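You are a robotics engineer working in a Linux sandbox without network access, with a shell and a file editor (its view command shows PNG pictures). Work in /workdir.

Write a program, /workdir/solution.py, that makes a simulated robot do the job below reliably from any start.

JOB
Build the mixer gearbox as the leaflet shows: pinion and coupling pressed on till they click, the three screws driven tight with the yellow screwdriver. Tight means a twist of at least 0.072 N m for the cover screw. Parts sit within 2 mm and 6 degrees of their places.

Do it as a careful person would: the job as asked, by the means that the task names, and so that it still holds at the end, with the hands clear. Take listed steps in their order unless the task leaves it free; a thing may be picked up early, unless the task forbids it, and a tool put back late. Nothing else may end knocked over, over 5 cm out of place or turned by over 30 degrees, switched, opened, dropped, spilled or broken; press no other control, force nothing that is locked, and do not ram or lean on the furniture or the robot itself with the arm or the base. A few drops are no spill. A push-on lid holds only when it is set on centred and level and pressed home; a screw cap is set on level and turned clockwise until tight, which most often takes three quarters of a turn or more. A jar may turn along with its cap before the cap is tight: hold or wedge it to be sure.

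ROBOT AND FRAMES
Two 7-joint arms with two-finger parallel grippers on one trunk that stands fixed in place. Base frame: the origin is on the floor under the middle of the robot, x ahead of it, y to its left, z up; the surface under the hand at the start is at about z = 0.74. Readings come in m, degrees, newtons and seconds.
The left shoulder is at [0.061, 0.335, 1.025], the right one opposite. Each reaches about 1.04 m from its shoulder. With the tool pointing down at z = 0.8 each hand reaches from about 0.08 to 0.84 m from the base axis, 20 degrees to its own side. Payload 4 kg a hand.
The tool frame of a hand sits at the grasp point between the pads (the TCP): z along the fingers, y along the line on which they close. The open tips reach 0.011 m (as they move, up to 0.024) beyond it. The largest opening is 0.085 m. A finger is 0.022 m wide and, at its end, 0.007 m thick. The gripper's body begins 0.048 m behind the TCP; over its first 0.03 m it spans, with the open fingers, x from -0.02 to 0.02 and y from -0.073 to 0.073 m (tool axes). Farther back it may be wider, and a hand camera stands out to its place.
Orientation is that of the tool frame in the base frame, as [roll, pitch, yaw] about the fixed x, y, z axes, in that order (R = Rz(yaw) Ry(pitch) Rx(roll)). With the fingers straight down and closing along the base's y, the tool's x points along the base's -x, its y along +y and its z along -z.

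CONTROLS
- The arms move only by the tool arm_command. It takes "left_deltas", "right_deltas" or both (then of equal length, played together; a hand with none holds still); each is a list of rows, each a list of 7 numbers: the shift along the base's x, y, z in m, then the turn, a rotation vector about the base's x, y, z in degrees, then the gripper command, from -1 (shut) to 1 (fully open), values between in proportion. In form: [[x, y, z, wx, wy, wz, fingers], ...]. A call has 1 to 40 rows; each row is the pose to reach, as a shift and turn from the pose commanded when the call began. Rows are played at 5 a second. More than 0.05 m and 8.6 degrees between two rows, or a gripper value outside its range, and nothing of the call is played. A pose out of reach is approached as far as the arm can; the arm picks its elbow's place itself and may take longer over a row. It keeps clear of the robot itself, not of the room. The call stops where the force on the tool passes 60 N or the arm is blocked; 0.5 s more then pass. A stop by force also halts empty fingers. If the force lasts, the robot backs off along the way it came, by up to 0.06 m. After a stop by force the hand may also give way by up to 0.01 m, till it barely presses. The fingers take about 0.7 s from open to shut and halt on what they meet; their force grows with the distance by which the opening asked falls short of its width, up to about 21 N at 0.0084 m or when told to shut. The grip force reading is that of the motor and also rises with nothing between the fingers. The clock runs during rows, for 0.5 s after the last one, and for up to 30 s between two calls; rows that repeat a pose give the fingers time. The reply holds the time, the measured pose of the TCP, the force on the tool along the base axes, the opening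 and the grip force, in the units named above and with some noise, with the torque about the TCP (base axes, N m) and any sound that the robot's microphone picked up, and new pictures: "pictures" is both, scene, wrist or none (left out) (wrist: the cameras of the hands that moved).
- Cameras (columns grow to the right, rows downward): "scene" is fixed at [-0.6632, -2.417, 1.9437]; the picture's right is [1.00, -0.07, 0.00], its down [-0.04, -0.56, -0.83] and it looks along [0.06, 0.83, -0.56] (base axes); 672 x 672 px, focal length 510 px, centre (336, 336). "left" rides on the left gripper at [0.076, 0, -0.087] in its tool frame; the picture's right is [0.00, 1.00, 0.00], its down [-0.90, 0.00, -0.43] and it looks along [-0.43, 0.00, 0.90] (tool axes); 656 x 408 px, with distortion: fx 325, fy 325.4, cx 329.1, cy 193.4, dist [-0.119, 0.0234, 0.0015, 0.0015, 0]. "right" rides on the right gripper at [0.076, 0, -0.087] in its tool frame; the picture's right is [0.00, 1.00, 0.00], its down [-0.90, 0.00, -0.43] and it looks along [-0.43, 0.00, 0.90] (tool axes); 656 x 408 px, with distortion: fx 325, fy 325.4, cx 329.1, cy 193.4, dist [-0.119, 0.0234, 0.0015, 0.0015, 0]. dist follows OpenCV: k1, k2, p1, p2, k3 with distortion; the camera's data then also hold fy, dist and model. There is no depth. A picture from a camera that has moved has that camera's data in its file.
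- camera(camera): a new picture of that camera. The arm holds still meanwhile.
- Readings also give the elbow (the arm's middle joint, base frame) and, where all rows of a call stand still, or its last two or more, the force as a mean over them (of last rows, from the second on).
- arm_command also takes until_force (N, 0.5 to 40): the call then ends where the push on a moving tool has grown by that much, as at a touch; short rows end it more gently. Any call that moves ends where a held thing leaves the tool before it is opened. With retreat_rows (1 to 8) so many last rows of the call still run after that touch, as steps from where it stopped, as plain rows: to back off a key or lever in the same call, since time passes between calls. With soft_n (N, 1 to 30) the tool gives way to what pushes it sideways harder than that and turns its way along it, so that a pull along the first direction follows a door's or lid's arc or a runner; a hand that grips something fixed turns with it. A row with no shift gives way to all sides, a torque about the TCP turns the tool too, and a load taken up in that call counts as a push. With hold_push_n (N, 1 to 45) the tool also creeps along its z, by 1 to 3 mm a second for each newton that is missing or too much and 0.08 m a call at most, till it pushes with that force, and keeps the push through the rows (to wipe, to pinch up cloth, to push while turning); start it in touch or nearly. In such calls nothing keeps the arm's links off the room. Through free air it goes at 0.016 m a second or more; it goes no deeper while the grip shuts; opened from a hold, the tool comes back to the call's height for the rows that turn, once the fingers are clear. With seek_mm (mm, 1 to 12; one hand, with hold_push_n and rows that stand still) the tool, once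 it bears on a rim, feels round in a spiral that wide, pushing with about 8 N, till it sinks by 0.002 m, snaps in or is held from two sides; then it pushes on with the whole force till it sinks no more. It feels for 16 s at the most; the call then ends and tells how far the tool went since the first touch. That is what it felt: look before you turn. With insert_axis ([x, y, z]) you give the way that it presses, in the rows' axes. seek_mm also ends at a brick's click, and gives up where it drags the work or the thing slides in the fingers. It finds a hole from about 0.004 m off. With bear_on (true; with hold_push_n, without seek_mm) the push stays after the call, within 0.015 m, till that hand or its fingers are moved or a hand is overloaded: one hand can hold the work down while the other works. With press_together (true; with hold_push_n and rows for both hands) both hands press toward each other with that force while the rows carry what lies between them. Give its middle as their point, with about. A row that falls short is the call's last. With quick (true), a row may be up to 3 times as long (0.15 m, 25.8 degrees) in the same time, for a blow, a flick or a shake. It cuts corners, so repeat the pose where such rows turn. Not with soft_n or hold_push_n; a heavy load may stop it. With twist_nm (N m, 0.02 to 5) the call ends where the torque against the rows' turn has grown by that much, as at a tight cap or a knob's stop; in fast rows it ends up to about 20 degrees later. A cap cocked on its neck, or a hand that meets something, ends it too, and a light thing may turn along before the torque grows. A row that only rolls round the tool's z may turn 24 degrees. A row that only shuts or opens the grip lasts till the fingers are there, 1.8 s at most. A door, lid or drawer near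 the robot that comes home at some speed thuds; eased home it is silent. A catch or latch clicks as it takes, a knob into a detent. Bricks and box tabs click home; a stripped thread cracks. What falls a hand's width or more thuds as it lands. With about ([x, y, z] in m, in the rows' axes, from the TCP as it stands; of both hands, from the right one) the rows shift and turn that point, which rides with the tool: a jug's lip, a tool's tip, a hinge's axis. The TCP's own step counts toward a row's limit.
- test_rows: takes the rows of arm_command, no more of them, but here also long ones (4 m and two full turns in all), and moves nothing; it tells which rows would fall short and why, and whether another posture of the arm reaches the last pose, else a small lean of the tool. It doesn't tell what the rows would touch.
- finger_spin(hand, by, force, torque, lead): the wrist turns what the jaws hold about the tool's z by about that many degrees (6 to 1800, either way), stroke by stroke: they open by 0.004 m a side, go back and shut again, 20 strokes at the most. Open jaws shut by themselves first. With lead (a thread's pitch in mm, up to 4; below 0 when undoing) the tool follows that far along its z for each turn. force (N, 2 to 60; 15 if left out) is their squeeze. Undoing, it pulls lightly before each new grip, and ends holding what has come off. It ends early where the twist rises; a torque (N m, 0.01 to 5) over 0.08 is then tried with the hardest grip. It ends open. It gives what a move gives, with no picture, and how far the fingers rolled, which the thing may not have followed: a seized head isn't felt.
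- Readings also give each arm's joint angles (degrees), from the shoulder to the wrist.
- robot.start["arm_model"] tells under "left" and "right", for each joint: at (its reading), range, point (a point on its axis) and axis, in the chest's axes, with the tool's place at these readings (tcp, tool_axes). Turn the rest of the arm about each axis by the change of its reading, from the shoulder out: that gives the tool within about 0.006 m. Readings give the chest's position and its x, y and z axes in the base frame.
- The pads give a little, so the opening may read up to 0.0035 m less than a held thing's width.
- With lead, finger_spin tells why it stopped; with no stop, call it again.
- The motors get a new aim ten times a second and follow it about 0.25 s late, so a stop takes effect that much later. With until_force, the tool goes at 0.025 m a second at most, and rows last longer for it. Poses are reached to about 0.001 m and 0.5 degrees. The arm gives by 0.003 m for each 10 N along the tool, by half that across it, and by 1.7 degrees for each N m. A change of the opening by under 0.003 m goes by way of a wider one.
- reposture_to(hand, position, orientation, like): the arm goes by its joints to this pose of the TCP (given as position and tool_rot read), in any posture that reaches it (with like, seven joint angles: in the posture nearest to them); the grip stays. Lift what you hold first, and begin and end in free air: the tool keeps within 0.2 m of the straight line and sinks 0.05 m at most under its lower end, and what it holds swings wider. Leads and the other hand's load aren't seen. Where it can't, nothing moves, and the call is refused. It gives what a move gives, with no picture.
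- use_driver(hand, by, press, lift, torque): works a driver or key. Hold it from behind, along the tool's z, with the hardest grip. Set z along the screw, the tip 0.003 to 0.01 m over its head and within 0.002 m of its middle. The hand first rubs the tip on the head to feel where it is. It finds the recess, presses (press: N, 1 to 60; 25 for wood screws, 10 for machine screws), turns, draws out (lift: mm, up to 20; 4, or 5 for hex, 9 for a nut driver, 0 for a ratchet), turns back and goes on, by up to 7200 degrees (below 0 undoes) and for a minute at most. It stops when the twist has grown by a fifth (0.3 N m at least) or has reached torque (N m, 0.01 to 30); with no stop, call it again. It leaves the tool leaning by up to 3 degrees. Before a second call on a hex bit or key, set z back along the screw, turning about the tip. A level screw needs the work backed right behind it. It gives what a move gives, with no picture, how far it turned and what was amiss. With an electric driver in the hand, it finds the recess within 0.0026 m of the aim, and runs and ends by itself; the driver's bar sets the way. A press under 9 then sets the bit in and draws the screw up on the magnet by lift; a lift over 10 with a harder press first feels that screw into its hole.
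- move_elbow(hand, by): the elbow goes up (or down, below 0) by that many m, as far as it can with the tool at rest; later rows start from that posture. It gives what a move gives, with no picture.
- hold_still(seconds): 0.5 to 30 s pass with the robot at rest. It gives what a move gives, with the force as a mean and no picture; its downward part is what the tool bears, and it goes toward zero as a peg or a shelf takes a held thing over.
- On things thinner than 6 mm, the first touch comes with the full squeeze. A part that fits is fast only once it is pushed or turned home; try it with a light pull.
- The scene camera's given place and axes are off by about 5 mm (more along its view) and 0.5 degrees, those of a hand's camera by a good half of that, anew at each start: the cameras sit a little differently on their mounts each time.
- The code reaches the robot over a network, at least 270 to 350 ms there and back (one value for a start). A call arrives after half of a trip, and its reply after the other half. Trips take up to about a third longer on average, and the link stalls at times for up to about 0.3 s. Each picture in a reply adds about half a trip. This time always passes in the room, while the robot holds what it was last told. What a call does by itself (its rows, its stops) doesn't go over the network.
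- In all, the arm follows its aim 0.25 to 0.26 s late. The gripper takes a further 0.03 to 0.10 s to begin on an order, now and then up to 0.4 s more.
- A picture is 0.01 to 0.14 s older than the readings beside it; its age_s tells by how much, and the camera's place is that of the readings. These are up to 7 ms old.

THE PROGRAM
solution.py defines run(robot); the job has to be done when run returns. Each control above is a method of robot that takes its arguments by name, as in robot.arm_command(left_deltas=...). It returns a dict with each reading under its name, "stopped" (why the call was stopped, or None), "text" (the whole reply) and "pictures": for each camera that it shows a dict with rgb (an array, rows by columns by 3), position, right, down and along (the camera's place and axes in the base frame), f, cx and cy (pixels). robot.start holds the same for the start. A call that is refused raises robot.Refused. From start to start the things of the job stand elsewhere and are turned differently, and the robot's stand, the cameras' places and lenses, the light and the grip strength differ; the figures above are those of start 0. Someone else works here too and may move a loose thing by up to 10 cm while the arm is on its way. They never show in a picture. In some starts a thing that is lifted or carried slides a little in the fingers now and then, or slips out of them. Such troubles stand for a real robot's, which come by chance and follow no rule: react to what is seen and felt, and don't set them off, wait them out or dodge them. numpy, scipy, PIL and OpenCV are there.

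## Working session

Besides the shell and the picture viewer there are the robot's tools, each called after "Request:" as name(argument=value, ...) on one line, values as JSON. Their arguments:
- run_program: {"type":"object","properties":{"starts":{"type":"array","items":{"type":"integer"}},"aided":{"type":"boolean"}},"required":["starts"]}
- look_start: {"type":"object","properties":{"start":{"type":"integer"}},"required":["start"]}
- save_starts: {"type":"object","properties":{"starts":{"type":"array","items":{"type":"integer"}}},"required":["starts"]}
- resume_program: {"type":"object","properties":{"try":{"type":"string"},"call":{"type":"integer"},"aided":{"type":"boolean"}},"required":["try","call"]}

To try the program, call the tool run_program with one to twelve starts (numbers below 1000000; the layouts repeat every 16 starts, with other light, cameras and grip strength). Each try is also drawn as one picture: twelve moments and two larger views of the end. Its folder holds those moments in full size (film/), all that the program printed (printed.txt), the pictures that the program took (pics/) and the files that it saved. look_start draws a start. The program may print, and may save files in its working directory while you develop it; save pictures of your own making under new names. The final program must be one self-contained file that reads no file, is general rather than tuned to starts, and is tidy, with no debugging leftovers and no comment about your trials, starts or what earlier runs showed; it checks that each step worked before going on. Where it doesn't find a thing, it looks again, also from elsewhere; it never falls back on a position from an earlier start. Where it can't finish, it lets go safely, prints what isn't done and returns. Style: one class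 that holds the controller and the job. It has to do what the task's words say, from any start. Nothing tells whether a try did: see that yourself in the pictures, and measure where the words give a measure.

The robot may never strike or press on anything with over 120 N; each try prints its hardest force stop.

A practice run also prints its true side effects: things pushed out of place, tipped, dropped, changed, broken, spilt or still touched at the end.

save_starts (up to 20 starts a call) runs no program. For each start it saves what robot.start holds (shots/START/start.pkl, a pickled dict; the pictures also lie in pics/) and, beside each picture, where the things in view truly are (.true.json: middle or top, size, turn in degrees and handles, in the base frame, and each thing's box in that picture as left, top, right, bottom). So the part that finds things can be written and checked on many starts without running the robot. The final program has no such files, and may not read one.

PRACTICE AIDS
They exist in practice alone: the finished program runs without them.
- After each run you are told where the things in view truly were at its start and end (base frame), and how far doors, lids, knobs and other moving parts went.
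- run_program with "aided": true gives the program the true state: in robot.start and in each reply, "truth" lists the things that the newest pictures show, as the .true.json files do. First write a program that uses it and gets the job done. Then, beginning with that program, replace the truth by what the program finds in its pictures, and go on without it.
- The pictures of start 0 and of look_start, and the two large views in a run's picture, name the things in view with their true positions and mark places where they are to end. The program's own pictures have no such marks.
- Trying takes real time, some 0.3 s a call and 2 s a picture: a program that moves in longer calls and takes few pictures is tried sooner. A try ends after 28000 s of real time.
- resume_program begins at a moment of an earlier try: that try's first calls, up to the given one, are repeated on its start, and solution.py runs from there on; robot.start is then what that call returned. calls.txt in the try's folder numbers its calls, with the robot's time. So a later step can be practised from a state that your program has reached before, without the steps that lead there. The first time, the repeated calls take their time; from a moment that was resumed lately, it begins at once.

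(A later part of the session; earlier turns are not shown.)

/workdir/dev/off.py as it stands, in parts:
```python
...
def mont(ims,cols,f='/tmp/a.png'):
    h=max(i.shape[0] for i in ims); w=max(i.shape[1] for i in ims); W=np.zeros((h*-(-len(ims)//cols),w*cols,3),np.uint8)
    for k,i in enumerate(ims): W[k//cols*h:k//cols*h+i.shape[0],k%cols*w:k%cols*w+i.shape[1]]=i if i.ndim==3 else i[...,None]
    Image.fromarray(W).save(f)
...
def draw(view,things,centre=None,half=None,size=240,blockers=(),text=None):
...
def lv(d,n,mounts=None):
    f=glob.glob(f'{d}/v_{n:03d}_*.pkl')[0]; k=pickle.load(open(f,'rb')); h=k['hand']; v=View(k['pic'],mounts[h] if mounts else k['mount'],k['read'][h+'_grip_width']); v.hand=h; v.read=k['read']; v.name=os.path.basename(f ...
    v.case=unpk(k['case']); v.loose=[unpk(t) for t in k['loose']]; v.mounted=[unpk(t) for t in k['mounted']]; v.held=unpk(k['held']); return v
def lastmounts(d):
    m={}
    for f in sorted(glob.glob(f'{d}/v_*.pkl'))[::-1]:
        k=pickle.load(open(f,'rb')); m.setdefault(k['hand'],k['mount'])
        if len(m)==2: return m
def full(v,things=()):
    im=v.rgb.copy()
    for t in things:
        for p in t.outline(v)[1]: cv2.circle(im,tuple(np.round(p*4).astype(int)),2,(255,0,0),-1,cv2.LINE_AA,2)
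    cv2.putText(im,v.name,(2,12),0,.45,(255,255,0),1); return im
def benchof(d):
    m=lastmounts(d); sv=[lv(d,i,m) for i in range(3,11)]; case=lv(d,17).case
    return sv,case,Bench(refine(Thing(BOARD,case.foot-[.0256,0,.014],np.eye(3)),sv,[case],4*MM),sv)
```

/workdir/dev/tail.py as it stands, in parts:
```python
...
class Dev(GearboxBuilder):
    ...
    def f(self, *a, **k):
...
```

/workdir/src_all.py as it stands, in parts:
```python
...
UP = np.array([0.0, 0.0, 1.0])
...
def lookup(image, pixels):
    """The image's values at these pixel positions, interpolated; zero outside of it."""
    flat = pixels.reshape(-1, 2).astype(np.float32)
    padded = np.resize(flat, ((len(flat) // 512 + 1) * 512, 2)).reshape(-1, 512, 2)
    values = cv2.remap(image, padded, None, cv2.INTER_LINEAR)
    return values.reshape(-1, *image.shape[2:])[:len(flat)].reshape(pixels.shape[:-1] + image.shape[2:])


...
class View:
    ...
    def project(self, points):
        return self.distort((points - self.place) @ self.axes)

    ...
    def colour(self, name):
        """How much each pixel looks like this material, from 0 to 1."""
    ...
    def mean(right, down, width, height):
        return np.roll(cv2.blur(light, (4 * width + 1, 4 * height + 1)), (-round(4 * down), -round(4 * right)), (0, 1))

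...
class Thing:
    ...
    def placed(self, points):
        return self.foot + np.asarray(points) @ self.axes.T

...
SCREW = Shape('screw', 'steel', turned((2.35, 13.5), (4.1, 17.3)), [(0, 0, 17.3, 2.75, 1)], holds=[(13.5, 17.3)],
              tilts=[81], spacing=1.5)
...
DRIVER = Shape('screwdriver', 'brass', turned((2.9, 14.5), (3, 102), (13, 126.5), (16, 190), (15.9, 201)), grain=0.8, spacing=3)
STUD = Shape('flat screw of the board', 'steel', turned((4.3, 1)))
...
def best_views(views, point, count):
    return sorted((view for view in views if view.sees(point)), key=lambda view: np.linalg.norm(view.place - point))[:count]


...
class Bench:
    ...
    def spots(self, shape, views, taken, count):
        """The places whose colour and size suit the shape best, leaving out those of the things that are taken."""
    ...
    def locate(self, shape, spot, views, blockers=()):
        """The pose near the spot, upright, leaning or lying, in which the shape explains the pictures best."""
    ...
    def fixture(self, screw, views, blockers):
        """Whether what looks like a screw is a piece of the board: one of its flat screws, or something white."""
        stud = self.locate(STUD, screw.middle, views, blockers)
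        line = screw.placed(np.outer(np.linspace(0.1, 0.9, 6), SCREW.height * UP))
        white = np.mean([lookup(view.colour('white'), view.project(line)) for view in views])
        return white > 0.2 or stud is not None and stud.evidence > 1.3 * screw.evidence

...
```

```bash
cd /workdir; cat > /tmp/v11.py <<'EOF'
exec(open('/workdir/dev/off.py').read())
d='/workdir/runs/025_start31'
sv,case,B=benchof(d); k=lv(d,17); taken=[case]+[t for t in k.loose if t.shape is not SCREW]
sp=B.spots(SCREW,sv,taken,16); print([(s*1000).round()[:2].tolist() for s in sp])
for p in ([.675,.016,.763],[.749,-.213,.763],[.811,-.367,.763]):
    p=np.array(p); bv=best_views(sv,p,3); f=B.locate(SCREW,p,bv,taken); print(p,min(np.linalg.norm((s-p)[:2]) for s in sp),f.match,f.evidence,f.tilt,B.fixture(f,bv,taken))
    line=f.placed(np.outer(np.linspace(0.1, 0.9, 6), SCREW.height * UP)); print([lookup(v.colour('white'),v.project(line)).mean() for v in bv], B.locate(STUD,p,bv,taken).evidence, [v.rgb[tuple(v.project(line[-1]).astype(int)[::-1])] for v in bv], bv[0].balance)
EOF
python /tmp/v11.py
```

```text
[[811.0, -369.0], [812.0, -464.0], [523.0, 27.0], [751.0, -422.0], [728.0, -423.0], [699.0, -8.0], [708.0, -8.0], [715.0, -423.0], [700.0, -422.0], [695.0, -193.0], [703.0, -238.0], [651.0, 138.0], [747.0, -226.0], [828.0, 270.0], [672.0, -8.0], [793.0, -14.0]]
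[0.675 0.016 0.763] 0.02414386374217762 0.41336896101210646 5.049321236584821 1.774535200165325e-05 True
[np.float32(0.89204055), np.float32(0.0), np.float32(0.0)] 4.671563632952788 [array([210, 227, 237], dtype=uint8), array([131, 151, 162], dtype=uint8), array([138, 161, 170], dtype=uint8)] [-0.0412 -0.1855 -0.2574]
[ 0.749 -0.213  0.763] 0.01298264083638659 0.482091212753897 6.465823163306641 1.4886052178675807e-05 True
[np.float32(1.0), np.float32(0.0), np.float32(0.0)] 2.847779683917459 [array([245, 254, 255], dtype=uint8), array([143, 156, 164], dtype=uint8), array([141, 165, 174], dtype=uint8)] [-0.0612 -0.1759 -0.2213]
[ 0.811 -0.367  0.763] 0.001761346650698331 0.40812592541777726 4.267976944282558 1.1454575462498553e-05 False
[np.float32(0.0), np.float32(0.0)] 3.125701611472376 [array([163, 178, 188], dtype=uint8), array([139, 158, 163], dtype=uint8)] [ 0.043  -0.0883 -0.1289]
```

```bash
cd /workdir; grep -A4 -E "grasp .*/8\.[0-9] open .*held \[ *-(1[7-9]|2[0-9])" runs/02[2-5]_start*/log.txt | sed 's/runs.//; s/.log.txt//; s/stopped in row/row/; s/ T \[[^]]*\]//; s/ +/ /g' | cut -c1-230; cat > /tmp/v12.py <<'EOF'
exec(open('/workdir/dev/off.py').read())
d='/workdir/runs/025_start21'
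m=lastmounts(d); sv=[lv(d,i,m) for i in range(52,60)]; k=lv(d,60); t=[t for t in k.loose if t.shape is DRIVER] or None
p=k.case.foot+[-.058,-.048,.015]
ims=[full(v) for v in best_views(sv,p,2)]
d='/workdir/runs/025_start20'
ims+=[full(lv(d,n)) for n in (59,83)]
mont(ims,2)
EOF
python /tmp/v12.py
```

```text
022_start2:   grasp r300/0 w 9.2/8.1 open 22 held [-21.7   0.   24.5] plan [-22.7   0.   24. ] q [  4  35 -27  88  17  61 106]
022_start2-     #295 t781 arm_command r {'hold_push_n': 3, 'seek_mm': 3} [ 659.2 -136.1  869.3] F [0.0, -0.9, 0.7] w9.2 q [-23  85 -44  48 -31  84 118] row 5 (right hand): it sank and bears again, or is held from two sides; the co
022_start2-     #303 t797 arm_command r {'hold_push_n': 3, 'seek_mm': 4} [ 658.9 -135.7  869.8] F [1.2, 0.6, 1.3] w8.8 q [-23  84 -44  49 -31  83 118] row 5 (right hand): it sank and bears again, or is held from two sides; the com
022_start2-     #308 t810 arm_command r {'hold_push_n': 3, 'seek_mm': 5} [ 659.2 -136.   869.5] F [0.3, 0.5, 0.4] w8.8 q [-23  85 -44  48 -31  83 118] row 5 (right hand): it sank and bears again, or is held from two sides; the com
022_start2-  !! insert #310 v60: the screw does not go onto its seat
--
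022_start2:   grasp l40/0 w 9.0/8.2 open 22 held [-23.4   0.   25. ] plan [-22.7   0.   24.8] q [ 28  68 -63  34  56  95 122]
022_start2-     #335 t907 reposture_to l {} [ 519.7  270.2 1029.4] F [-0.6, 0.0, 0.5] w9.0 q [-12  25 -30  81  12  77 -18]  []
022_start2-     #341 t921 arm_command l {'hold_push_n': 3, 'seek_mm': 3} [ 637.  -126.2  869.4] F [0.9, -1.0, 0.1] w9.0 q [  82   82   49   62   43   53 -121] row 5 (left hand): it sank and bears again, or is held from two sides; 
022_start2-   insert l238/80 foot-goal [ 0.6 -0.3  0.3]
022_start2-   inspect v71 err [ 0.1  1.2 -0.3] tilt 0/0 | case err [0.1 1.7 0. ] tilt 0/0
--
023_start4:   grasp l56/0 w 9.4/8.1 open 22 held [-22.8   0.   24.7] plan [-22.5   0.   24.8] q [ 20  51 -64  82  46  76  89]
023_start4-  !! insert #281 v52: the arm cannot change its posture
023_start4-  !! set_down #284 v52: the arm cannot change its posture
023_start4-  !! set_down #287 v52: the arm cannot change its posture
023_start4-  !! set_down #290 v52: the arm cannot change its posture
--
023_start4:   grasp r323/-5 w 8.7/8.1 open 22 held [-22.1  -0.   27.1] plan [-22.3  -0.   26.5] q [  6  26 -47 110  29  52 114]
023_start4-     #337 t938 arm_command r {'hold_push_n': 3, 'seek_mm': 3} [565.5 -86.  873.3] F [0.8, -0.2, 0.8] w8.7 q [-17  82 -48  52 -18  90 116] row 5 (right hand): it sank and bears again, or is held from two sides; the comma
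023_start4-     #342 t949 arm_command r {'hold_push_n': 3, 'seek_mm': 4} [565.2 -86.2 873.6] F [-0.4, 1.3, 0.6] w8.7 q [-18  82 -49  52 -18  89 117] row 5 (right hand): it sank and bears again, or is held from two sides; the comma
023_start4-     #347 t974 arm_command r {'hold_push_n': 3, 'seek_mm': 5} [567.2 -85.9 873.2] F [-2.1, 8.0, 3.8] w8.7 q [-15  84 -49  46 -17  95 116]  ['the right tool went since the first touch: [0.0019, 0.0004, -0.0006]']
023_start4-  !! insert #349 v64: the screw does not go onto its seat
--
023_start4:   grasp r325/0 w 9.2/8.1 open 22 held [-23.   0.  23.] plan [-22.8   0.   23.6] q [ 24  23 -18 108   9  51 137]
023_start4-     #384 t1098 arm_command r {'hold_push_n': 3, 'seek_mm': 3} [560.9 -87.1 867.5] F [0.3, 0.1, 0.0] w8.9 q [-17  76 -25  69 -50  84 138] row 5 (right hand): it sank and bears again, or is held from two sides; the comma
023_start4-   insert r263/84 foot-goal [0.3 1.8 0.6] F [0.3, 0.1, 0.0]
023_start4-   inspect v77 m0.61 err [-1.2 -0.1 -0.6] tilt 0/0 | case err [-1.   0.3 -0.3] tilt 0/0
023_start4-MOUNTED screw t1110 rt1501 #390
--
024_start4:   grasp l59/0 w 8.8/8.2 open 22 held [-21.9  -0.   24.9] plan [-22.5  -0.   24.8] q [ 22  49 -59  82  42  73  89]
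024_start4-  ?? refused reposture_to was refused: it found no way there; nothing moved [  79   66   30   57 -134  -85   65] [-12  25 -31  82  13  77 -19]
024_start4-     #275 t721 reposture_to l {} [ 643.5  177.  1096.8] F [0.3, 0.0, -0.1] w8.8 q [  44   45   11   56 -131  -92   71]  []
024_start4-     #276 t724 reposture_to l {} [ 626.1  409.7 1120. ] F [0.7, -0.3, -0.9] w8.8 q [  12   31   -5   67 -133  -85   64]  []
024_start4-     #277 t726 reposture_to l {} [ 509.1  580.8 1232. ] F [0.3, -0.2, 0.5] w8.8 q [ -20   14  -20   72 -134  -85   65]  []
--
025_start20:   grasp r321/-5 w 7.9/8.1 open 22 held [-21.9  -0.   27.4] plan [-22.1  -0.   27. ] q [ 32  20 -10 111  10  46 132]
025_start20-     #288 t721 arm_command r {'hold_push_n': 3, 'seek_mm': 3} [632.8 -93.3 869.1] F [-1.1, -0.7, -0.7] w0.0 q [ -9  77 -17  45 -47  94 123] row 5 (right hand): the held thing left the tool; the commanded pose is now th
025_start20-   width 0.0/8.1
025_start20-  !! insert #288 v59: the screw is not in the fingers as it should be
025_start20-stock river(-130,-266)t86_13 pling(-224,50)t88_9 screw(82,-182)t83_5
--
025_start20:   grasp l88/-5 w 8.6/8.2 open 22 held [-22.1  -0.   26.8] plan [-22.2  -0.   26.7] q [ 24  60 -71  70  59  88  55]
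025_start20-     #351 t919 arm_command l {} [608.3 -76.  873.3] F [-3.4, -0.2, 1.8] w0.0 q [  78   83   54   46   18   75 -105] row 3 (left hand): the held thing left the tool; the commanded pose is now the measured o ['heard: thu
025_start20-  !! insert #351 v83: the move was stopped: row 3 (left hand): the held thing left the tool; the commanded pose is now the measured one
025_start20-     #352 t920 arm_command l {} [608.7 -76.  876.9] F [-1.2, -0.4, 4.4] w0.0 q [  78   82   54   46   18   75 -105] row 1 (left hand): the held thing left the tool; the commanded pose is now the measured o []
025_start20-  !! recover #352 v83: the move was stopped: row 1 (left hand): the held thing left the tool; the commanded pose is now the measured one
--
025_start24:   grasp l206/10 w 9.0/8.2 open 22 held [-24.7   0.   21.1] plan [-22.8   0.   21.8] q [ 32  36 -42  93  37  55 -58]
025_start24-     #376 t1004 arm_command l {'hold_push_n': 3, 'seek_mm': 3} [ 438.1 -129.5  868.7] F [0.5, 0.2, 0.2] w9.0 q [  88   76   19   62   57   89 -135] row 5 (left hand): it sank and bears again, or is held from two sides;
025_start24-   insert l260/84 foot-goal [-0.6 -1.5  0.3] F [0.5, 0.2, 0.2]
025_start24-   inspect v82 m0.59 err [-1.   1.1 -0.5] tilt 0/0 | case err [-0.8  1.5 -0.1] tilt 0/0
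025_start24-MOUNTED screw t1016 rt1507 #382
```

View /tmp/a.png

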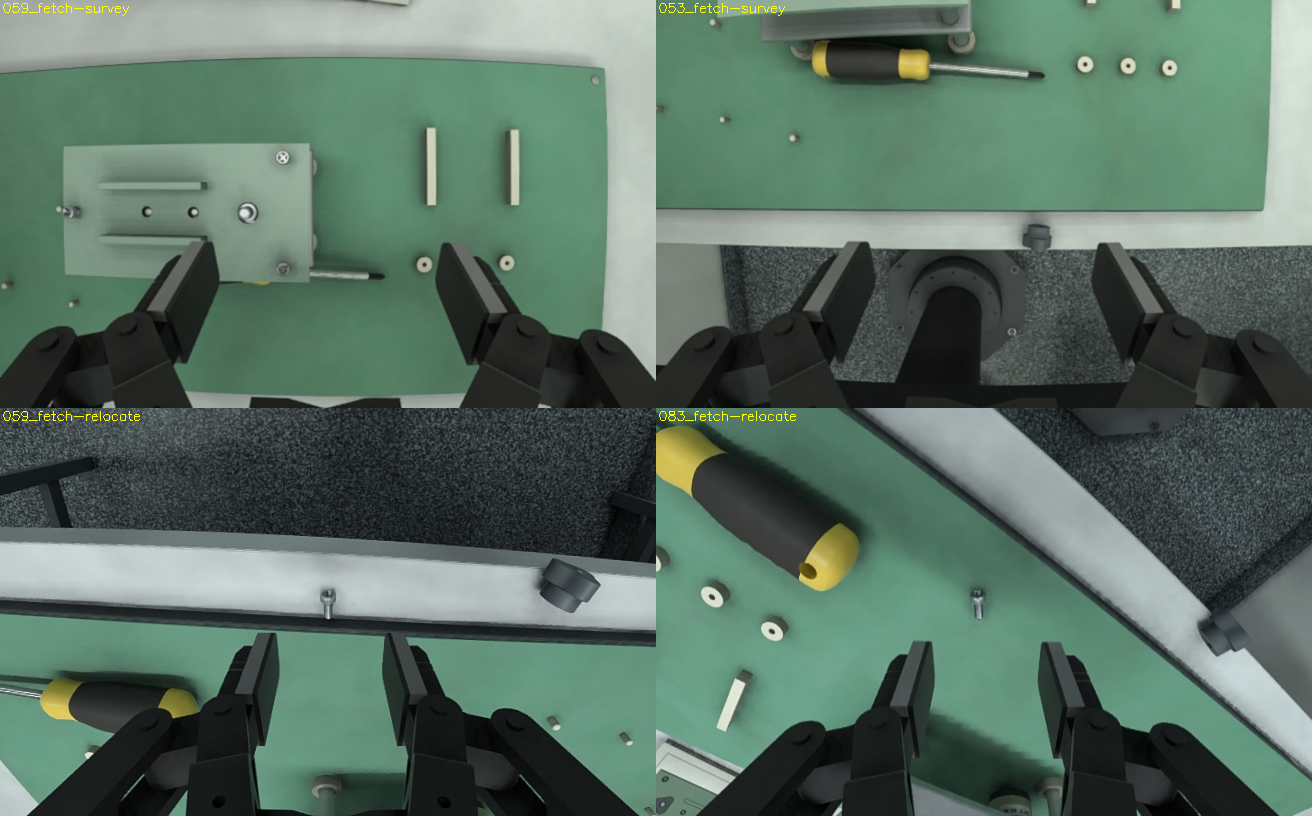

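```bash
cd /workdir; cat > /tmp/v13.py <<'EOF'
exec(open('/workdir/dev/off.py').read())
d='/workdir/runs/025_start20'
m=lastmounts(d); ims=[]
for rng in (range(48,56),range(60,68),range(84,92)):
    sv=[lv(d,i,m) for i in rng]; case=sv[0].case
    for v in best_views(sv,case.foot+[0,0,.09],2): ims.append(draw(v,sv[0].mounted[-1:],centre=case.foot+[0,0,.09],half=.11,size=400,text=v.name))
mont(ims[::2]+ims[1::2],3)
EOF
python /tmp/v13.py; cat /tmp/t5.py; ls shots shots/0/pics runs/020_start0 | head -60 | tr '\n' ' '
```

```text
import sys; sys.path.insert(0,'/tmp')
from t2 import *
NAME={s.name:s for k in KINDS for s in k}
def found(d): return [Thing(NAME[n],f,a,sl) for n,f,a,sl in pickle.load(open(d+'/found.pkl','rb'))]
if __name__=='__main__':
  ims=[]
  for s in (0,1,4,10,12):
    d,vs,sv,T,case,B=prep(s); taken=[case]+[f for f in found(d) if f.shape is not SCREW]
    for sp in B.spots(SCREW,sv,taken,16):
        if min(np.linalg.norm((t['centre']-sp)[:2]) for t in T if t['name']=='cover screw')<.012: continue
        V=best_views(sv,sp,3); f=B.locate(SCREW,sp,V,taken)
        if f and f.evidence>3.6:
            ims+=[draw(v,f,half=.03,size=170,blockers=taken,text='%d %.1f t%.0f'%(s,f.evidence,f.tilt)) for v in (V*3)[:2]]; print(s,np.round((f.middle-case.foot)*1000))
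  mont(ims,8)
runs/020_start0: cal.pkl calls.txt film film.png found.pkl pics printed.txt solution.py things.json v_001_survey.pkl v_002_survey.pkl v_003_survey.pkl v_004_survey.pkl v_005_survey.pkl v_006_survey.pkl v_007_survey.pkl v_008_survey.pkl v_009_calib.pkl v_010_calib.pkl v_011_calib.pkl v_012_calib.pkl v_013_near_white_gear.pkl v_014_near_white_gear.pkl v_015_near_short_bush.pkl v_016_near_cover_screw.pkl v_017_near_ball_bearing.pkl v_018_near_ball_bearing.pkl v_019_near_drive_coupling.pkl v_020_near_drive_coupling.pkl v_021_near_blue_gear.pkl v_022_near_blue_gear.pkl v_023_near_black_gear.pkl v_024_near_black_gear.pkl v_025_calib.pkl v_026_calib.pkl v_027_calib.pkl v_028_calib.pkl v_029_near_cross_screwdriver.pkl v_030_near_cross_screwdriver.pkl v_031_near_gearbox_cover.pkl v_032_near_gearbox_cover.pkl v_033_near_cover_screw.pkl v_034_near_cover_screw.pkl v_035_near_cover_screw.pkl v_036_near_brass_pinion.pkl v_037_near_long_bush.pkl  shots: 0 1 10 11 12 13 14 15 2 3 4 
```

View /tmp/a.png

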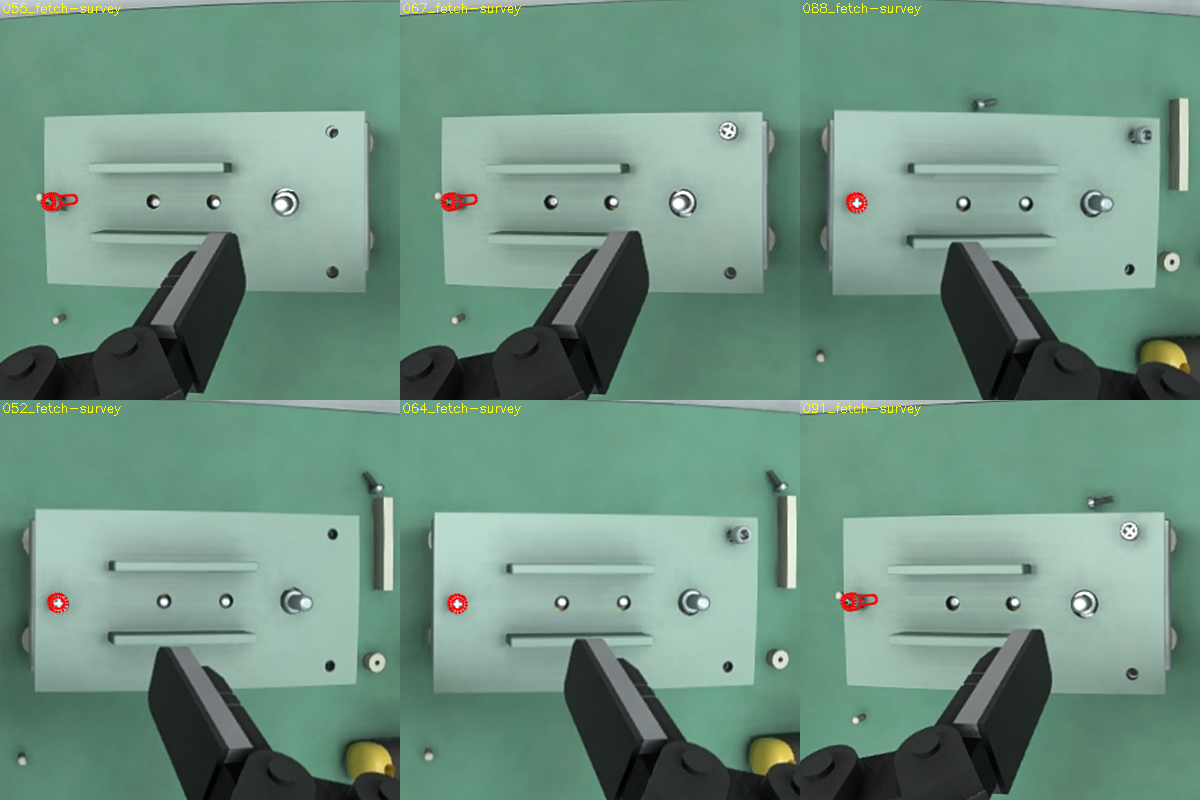

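```bash
cd /workdir; for s in 24 29 19; do echo == $s; W=200 /tmp/L 025 $s | grep -B3 -A1 '!!' ; done; echo; grep -h -E "hold_push_n': 3\}" runs/025_start*/log.txt | sed -E 's/.*F \[([^]]*)\].*/\1/' | awk -F, '{printf "%s", $3}'; echo; for s in 17 19 24 25 26 27 29; do echo $s $(grep -c '^   S ' runs/025_start$s/log.txt) strokes, $(grep -c gauged runs/025_start$s/log.txt) gauges $(grep -c STOP runs/025_start$s/log.txt) stops; grep -B1 TIGHT runs/025_start$s/log.txt | grep ' S ' | cut -c1-150; done
```

```text
== 24
 grasp r74/56(20, True) w 33.3/33.0 open 47 held [ 77. 0. 148.7] plan [ 76.8 0. 147.9] q [ 30 45 -28 105 -137 -94 8]
 #396 t1058 reposture_to r {} [ 489.7 18. 1111.2] F [0.1, -0.1, -0.2] w33.3 q [ -12 54 -101 73 -133 -80 20] []
 #400 t1071 r {'push': 3} [ 489.5 1.4 1016. ] F [-0.2, 0.7, 0.0] w33.3 q [ -18 61 -98 87 -128 -69 17] []
 !! gauge_bit #400 v83: the bit does not come to rest on the cover
 #404 t1080 reposture_to r {} [ 359.5 -253.8 970.1] F [-0.1, 0.0, -2.3] w33.3 q [ 26 39 -33 102 -138 -102 12] []
== 29
TIGHT t1220 rt1947 #500
 #502 t1224 reposture_to r {} [ 619.1 -177.9 1109.2] F [0.7, -0.2, -0.9] w31.6 q [ -34 56 -99 69 -133 -80 23] []
 #506 t1238 r {'push': 3} [ 613.2 -164. 1017. ] F [0.5, 0.3, 0.0] w31.6 q [ -36 61 -94 82 -128 -67 18] []
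 !! gauge_bit #506 v83: the bit does not come to rest on the cover
 #510 t1248 reposture_to r {} [ 460.2 -303.2 970.2] F [-0.7, -0.5, -1.1] w32.4 q [ 35 38 -1 94 -137 -89 36] []
== 19
 S v123 over 0.2 rz 853.8 drift [ 26.7 -2.4 -13.9] head m0.00 [-3. -1.5] sw 77 scr [ 2. -0.8] 146.0 0.856 0
 S v124 over -0.1 rz 853.7 drift [ 28.1 -2.5 -14.9] head m0.00 [-3. -1.5] sw 79 scr [ 2. -0.8] 57.0 0.856 0
 S v125 over 0.0 rz 853.5 drift [ 28.5 -2.5 -15.3] head m0.00 [-3. -1.5] sw 79 scr [ 2. -0.8] -33.0 0.856 0
 !! take_aim #896 v126: the screwdriver has shifted in the fingers
 #900 t2083 reposture_to r {} [ 511.4 -302.6 970.9] F [0.4, -0.2, -0.6] w31.5 q [ 32 42 -1 85 -135 -91 42] []
--
stock pling(105,-23)13 river(-130,-266)t86_15
 seen v151 coupling m0.61 e9.2 err [ 2.6 0.8 -0.1] tilt 0/0
 width 0.0/25.4
 !! grasp #999 v151: the fingers did not close on the coupling
stock river(-130,-266)t86_15 pling(112,36)12

 2.0 2.5 1.9 3.0 0.8 2.5 2.4 2.8 2.8 3.0 -0.1 0.0 0.8 1.0 3.0 3.2 0.6 2.2 2.3 2.1 3.1 0.9 1.6 2.1 2.6 2.6 2.5 2.4 2.8 2.6 0.5 0.0 2.3 0.5
17 80 strokes, 6 gauges 9 stops
   S v102 over 0.2 rz 851.1 drift [ -3.6   1.7 -11.8] head m0.54 [ 0.1 -0.1] sw 67 STOP scr [-1.5 -1.4] -77.0 0.855 0
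   S v131 over -1.7 rz 851.1 drift [ -6.7   1.  -12.6] head m0.52 [ 0.  -0.1] sw 67 STOP scr [-0.8 -1.2] -5.0 0.855 0
   S v158 over -0.5 rz 851.1 drift [ -6.1   0.6 -14.3] head m0.49 [ 0.  -0.3] sw 78 STOP scr [-0.8 -1.1] 158.0 0.855 0
19 81 strokes, 4 gauges 9 stops
   S v75 over 0.7 rz 852.8 drift [ 5.9 -1.9 -4.2] head m0.48 [0.  0.1] sw 79 STOP scr [ 1.6 -0.9] -2.0 0.855 0
   S v103 over 0.3 rz 852.6 drift [17.3 -1.9 -9. ] head m0.41 [0.1 0.3] sw 73 STOP scr [ 0.6 -1.2] -126.0 0.855 0
   S v142 over 0.3 rz 851.1 drift [ 2.8 -0.7 -2.4] head m0.46 [0.  0.2] sw 69 STOP scr [ 1.3 -0.5] -55.0 0.855 0
24 80 strokes, 3 gauges 9 stops
   S v119 over 0.3 rz 852.4 drift [ 1.5 -0.4 -2. ] head m0.51 [-0.1 -0. ] sw 75 STOP scr [-0.2 -1.1] 169.0 0.855 0
   S v147 over 0.2 rz 852.8 drift [ 3.2  0.1 -1.4] head m0.51 [-0.1  0. ] sw 72 STOP scr [-0.9 -0.7] 155.0 0.855 0
   S v175 over 0.5 rz 852.9 drift [ 4.8  0.1 -0.5] head m0.52 [ 0.  -0.1] sw 77 STOP scr [-0.9 -0.5] -152.0 0.855 0
25 81 strokes, 5 gauges 9 stops
   S v83 over 0.4 rz 851.8 drift [ 4.1 -0.5 -4.3] head m0.46 [-0.1  0.1] sw 70 STOP scr [0.8 0.2] -69.0 0.855 0
   S v112 over -0.6 rz 851.5 drift [ 0.2 -0.1 -9.7] head m0.47 [-0.1  0.1] sw 74 STOP scr [ 0.4 -0.5] -113.0 0.855 0
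   S v140 over 0.4 rz 852.7 drift [  0.6  -0.6 -10.6] head m0.50 [-0.1  0.1] sw 73 STOP scr [ 0.2 -0.9] 177.0 0.855 0
26 80 strokes, 3 gauges 9 stops
   S v76 over 0.8 rz 851.7 drift [ 2.6 -0.9 -0.7] head m0.48 [0.1 0. ] sw 67 STOP scr [0.8 0.6] -75.0 0.855 0
   S v103 over -0.3 rz 851.2 drift [ 3.3 -0.8 -0.6] head m0.48 [-0.3 -0. ] sw 71 STOP scr [0.4 1. ] -110.0 0.855 0
   S v131 over -0.3 rz 851.2 drift [ 2.9 -1.1 -0.8] head m0.52 [0.  0.1] sw 79 STOP scr [0.4 0.1] 51.0 0.855 0
27 85 strokes, 7 gauges 11 stops
   S v94 over -0.1 rz 851.7 drift [-1.1 -0.3 -8.4] head m0.43 [0.1 0. ] sw 65 STOP scr [ 0.3 -0. ] 13.0 0.855 0
   S v122 over -1.7 rz 851.7 drift [-2.4 -0.6 -7.6] head m0.42 [ 0.1 -0.2] sw 68 STOP scr [-0.1  0.1] -66.0 0.855 0
   S v152 over -1.8 rz 851.7 drift [  5.7  -0.9 -18.4] head m0.45 [-0.1 -0.1] sw 65 STOP scr [ 0.6 -0.8] -71.0 0.855 0
29 81 strokes, 3 gauges 9 stops
   S v83 over 0.4 rz 852.6 drift [ 2.1 -0.6 -2.7] head m0.47 [0.1 0.1] sw 73 STOP scr [ 0.1 -1.8] 36.0 0.855 0
   S v120 over 0.4 rz 852.5 drift [ 2.1 -0.6 -2.3] head m0.46 [ 0.1 -0. ] sw 72 STOP scr [-0.5 -1.9] -63.0 0.855 0
   S v148 over 0.1 rz 852.0 drift [ 3.4 -0.5 -2. ] head m0.47 [-0.   0.1] sw 78 STOP scr [-0.4 -1.5] 121.0 0.855 0
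```

```bash
cd /workdir; ls; wc -l src/*.py dev/*.py; cat mk.sh; cat /tmp/ed.py; cat /tmp/L; ls runs | tail -30
```

```text
__pycache__
dev
mk.sh
pics
runs
shots
solution.py
src
src_all.py
start0
   181 src/a_head.py
   181 src/b_view.py
   197 src/c_shape.py
    78 src/d_parts.py
   215 src/e_find.py
   272 src/f_plan.py
   676 src/g_job.py
    79 dev/collect.py
    57 dev/core.py
    30 dev/exp1.py
    24 dev/exp2.py
    97 dev/exp3.py
    19 dev/kin.py
    37 dev/mo.py
    58 dev/mock.py
    12 dev/mont.py
    46 dev/off.py
    84 dev/tail.py
    52 dev/vis.py
    13 dev/vm.py
     2 dev/x1.py
  2410 total
#!/bin/sh
# mk.sh [dev [extra]] : builds solution.py
cd /workdir; cat src/[a-z]_*.py > solution.py
[ "$1" = dev ] && cat dev/tail.py $2 >> solution.py
python -m py_compile solution.py && wc -l solution.py
def sub(f,a,b):
    f='/workdir/src/'+[x for x in __import__('os').listdir('/workdir/src') if x.startswith(f+'_') and x.endswith('.py')][0] if len(f)==1 else f
    s=open(f).read(); assert s.count(a)==1,(f,a[:80],s.count(a)); open(f,'w').write(s.replace(a,b))
def between(f,a,b,new):
    f='/workdir/src/'+[x for x in __import__('os').listdir('/workdir/src') if x.startswith(f+'_') and x.endswith('.py')][0] if len(f)==1 else f
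    s=open(f).read(); assert s.count(a)==1,(a,s.count(a)); i=s.index(a); j=s.index(b,i+1) if b else len(s); open(f,'w').write(s[:i]+new+s[j:])
#!/bin/sh
# L run start [from-pattern]
grep -v -E "hold_push_n': 6, 'twist|move_elbow" /workdir/runs/$1_start$2/log.txt | sed -E 's/; the commanded.*\[/ [/; s/stopped in row ([0-9]+) \((left|right) hand\):/row\1/; s/the (left|right) tool went since the first touch/went/; s/ T \[[^]]*\]//; s/it sank and bears again, or is held from two sides/sank/; s/arm_command//; s/hold_push_n/push/; s/ +/ /g' | cut -c1-${W:-210}
023_start14
023_start4
023_start6
023_start7
023_start8
023_start9
024_start0
024_start1
024_start10
024_start11
024_start12
024_start14
024_start15
024_start2
024_start4
024_start7
024_start8
024_start9
025_start17
025_start19
025_start20
025_start21
025_start22
025_start24
025_start25
025_start26
025_start27
025_start28
025_start29
025_start31
```

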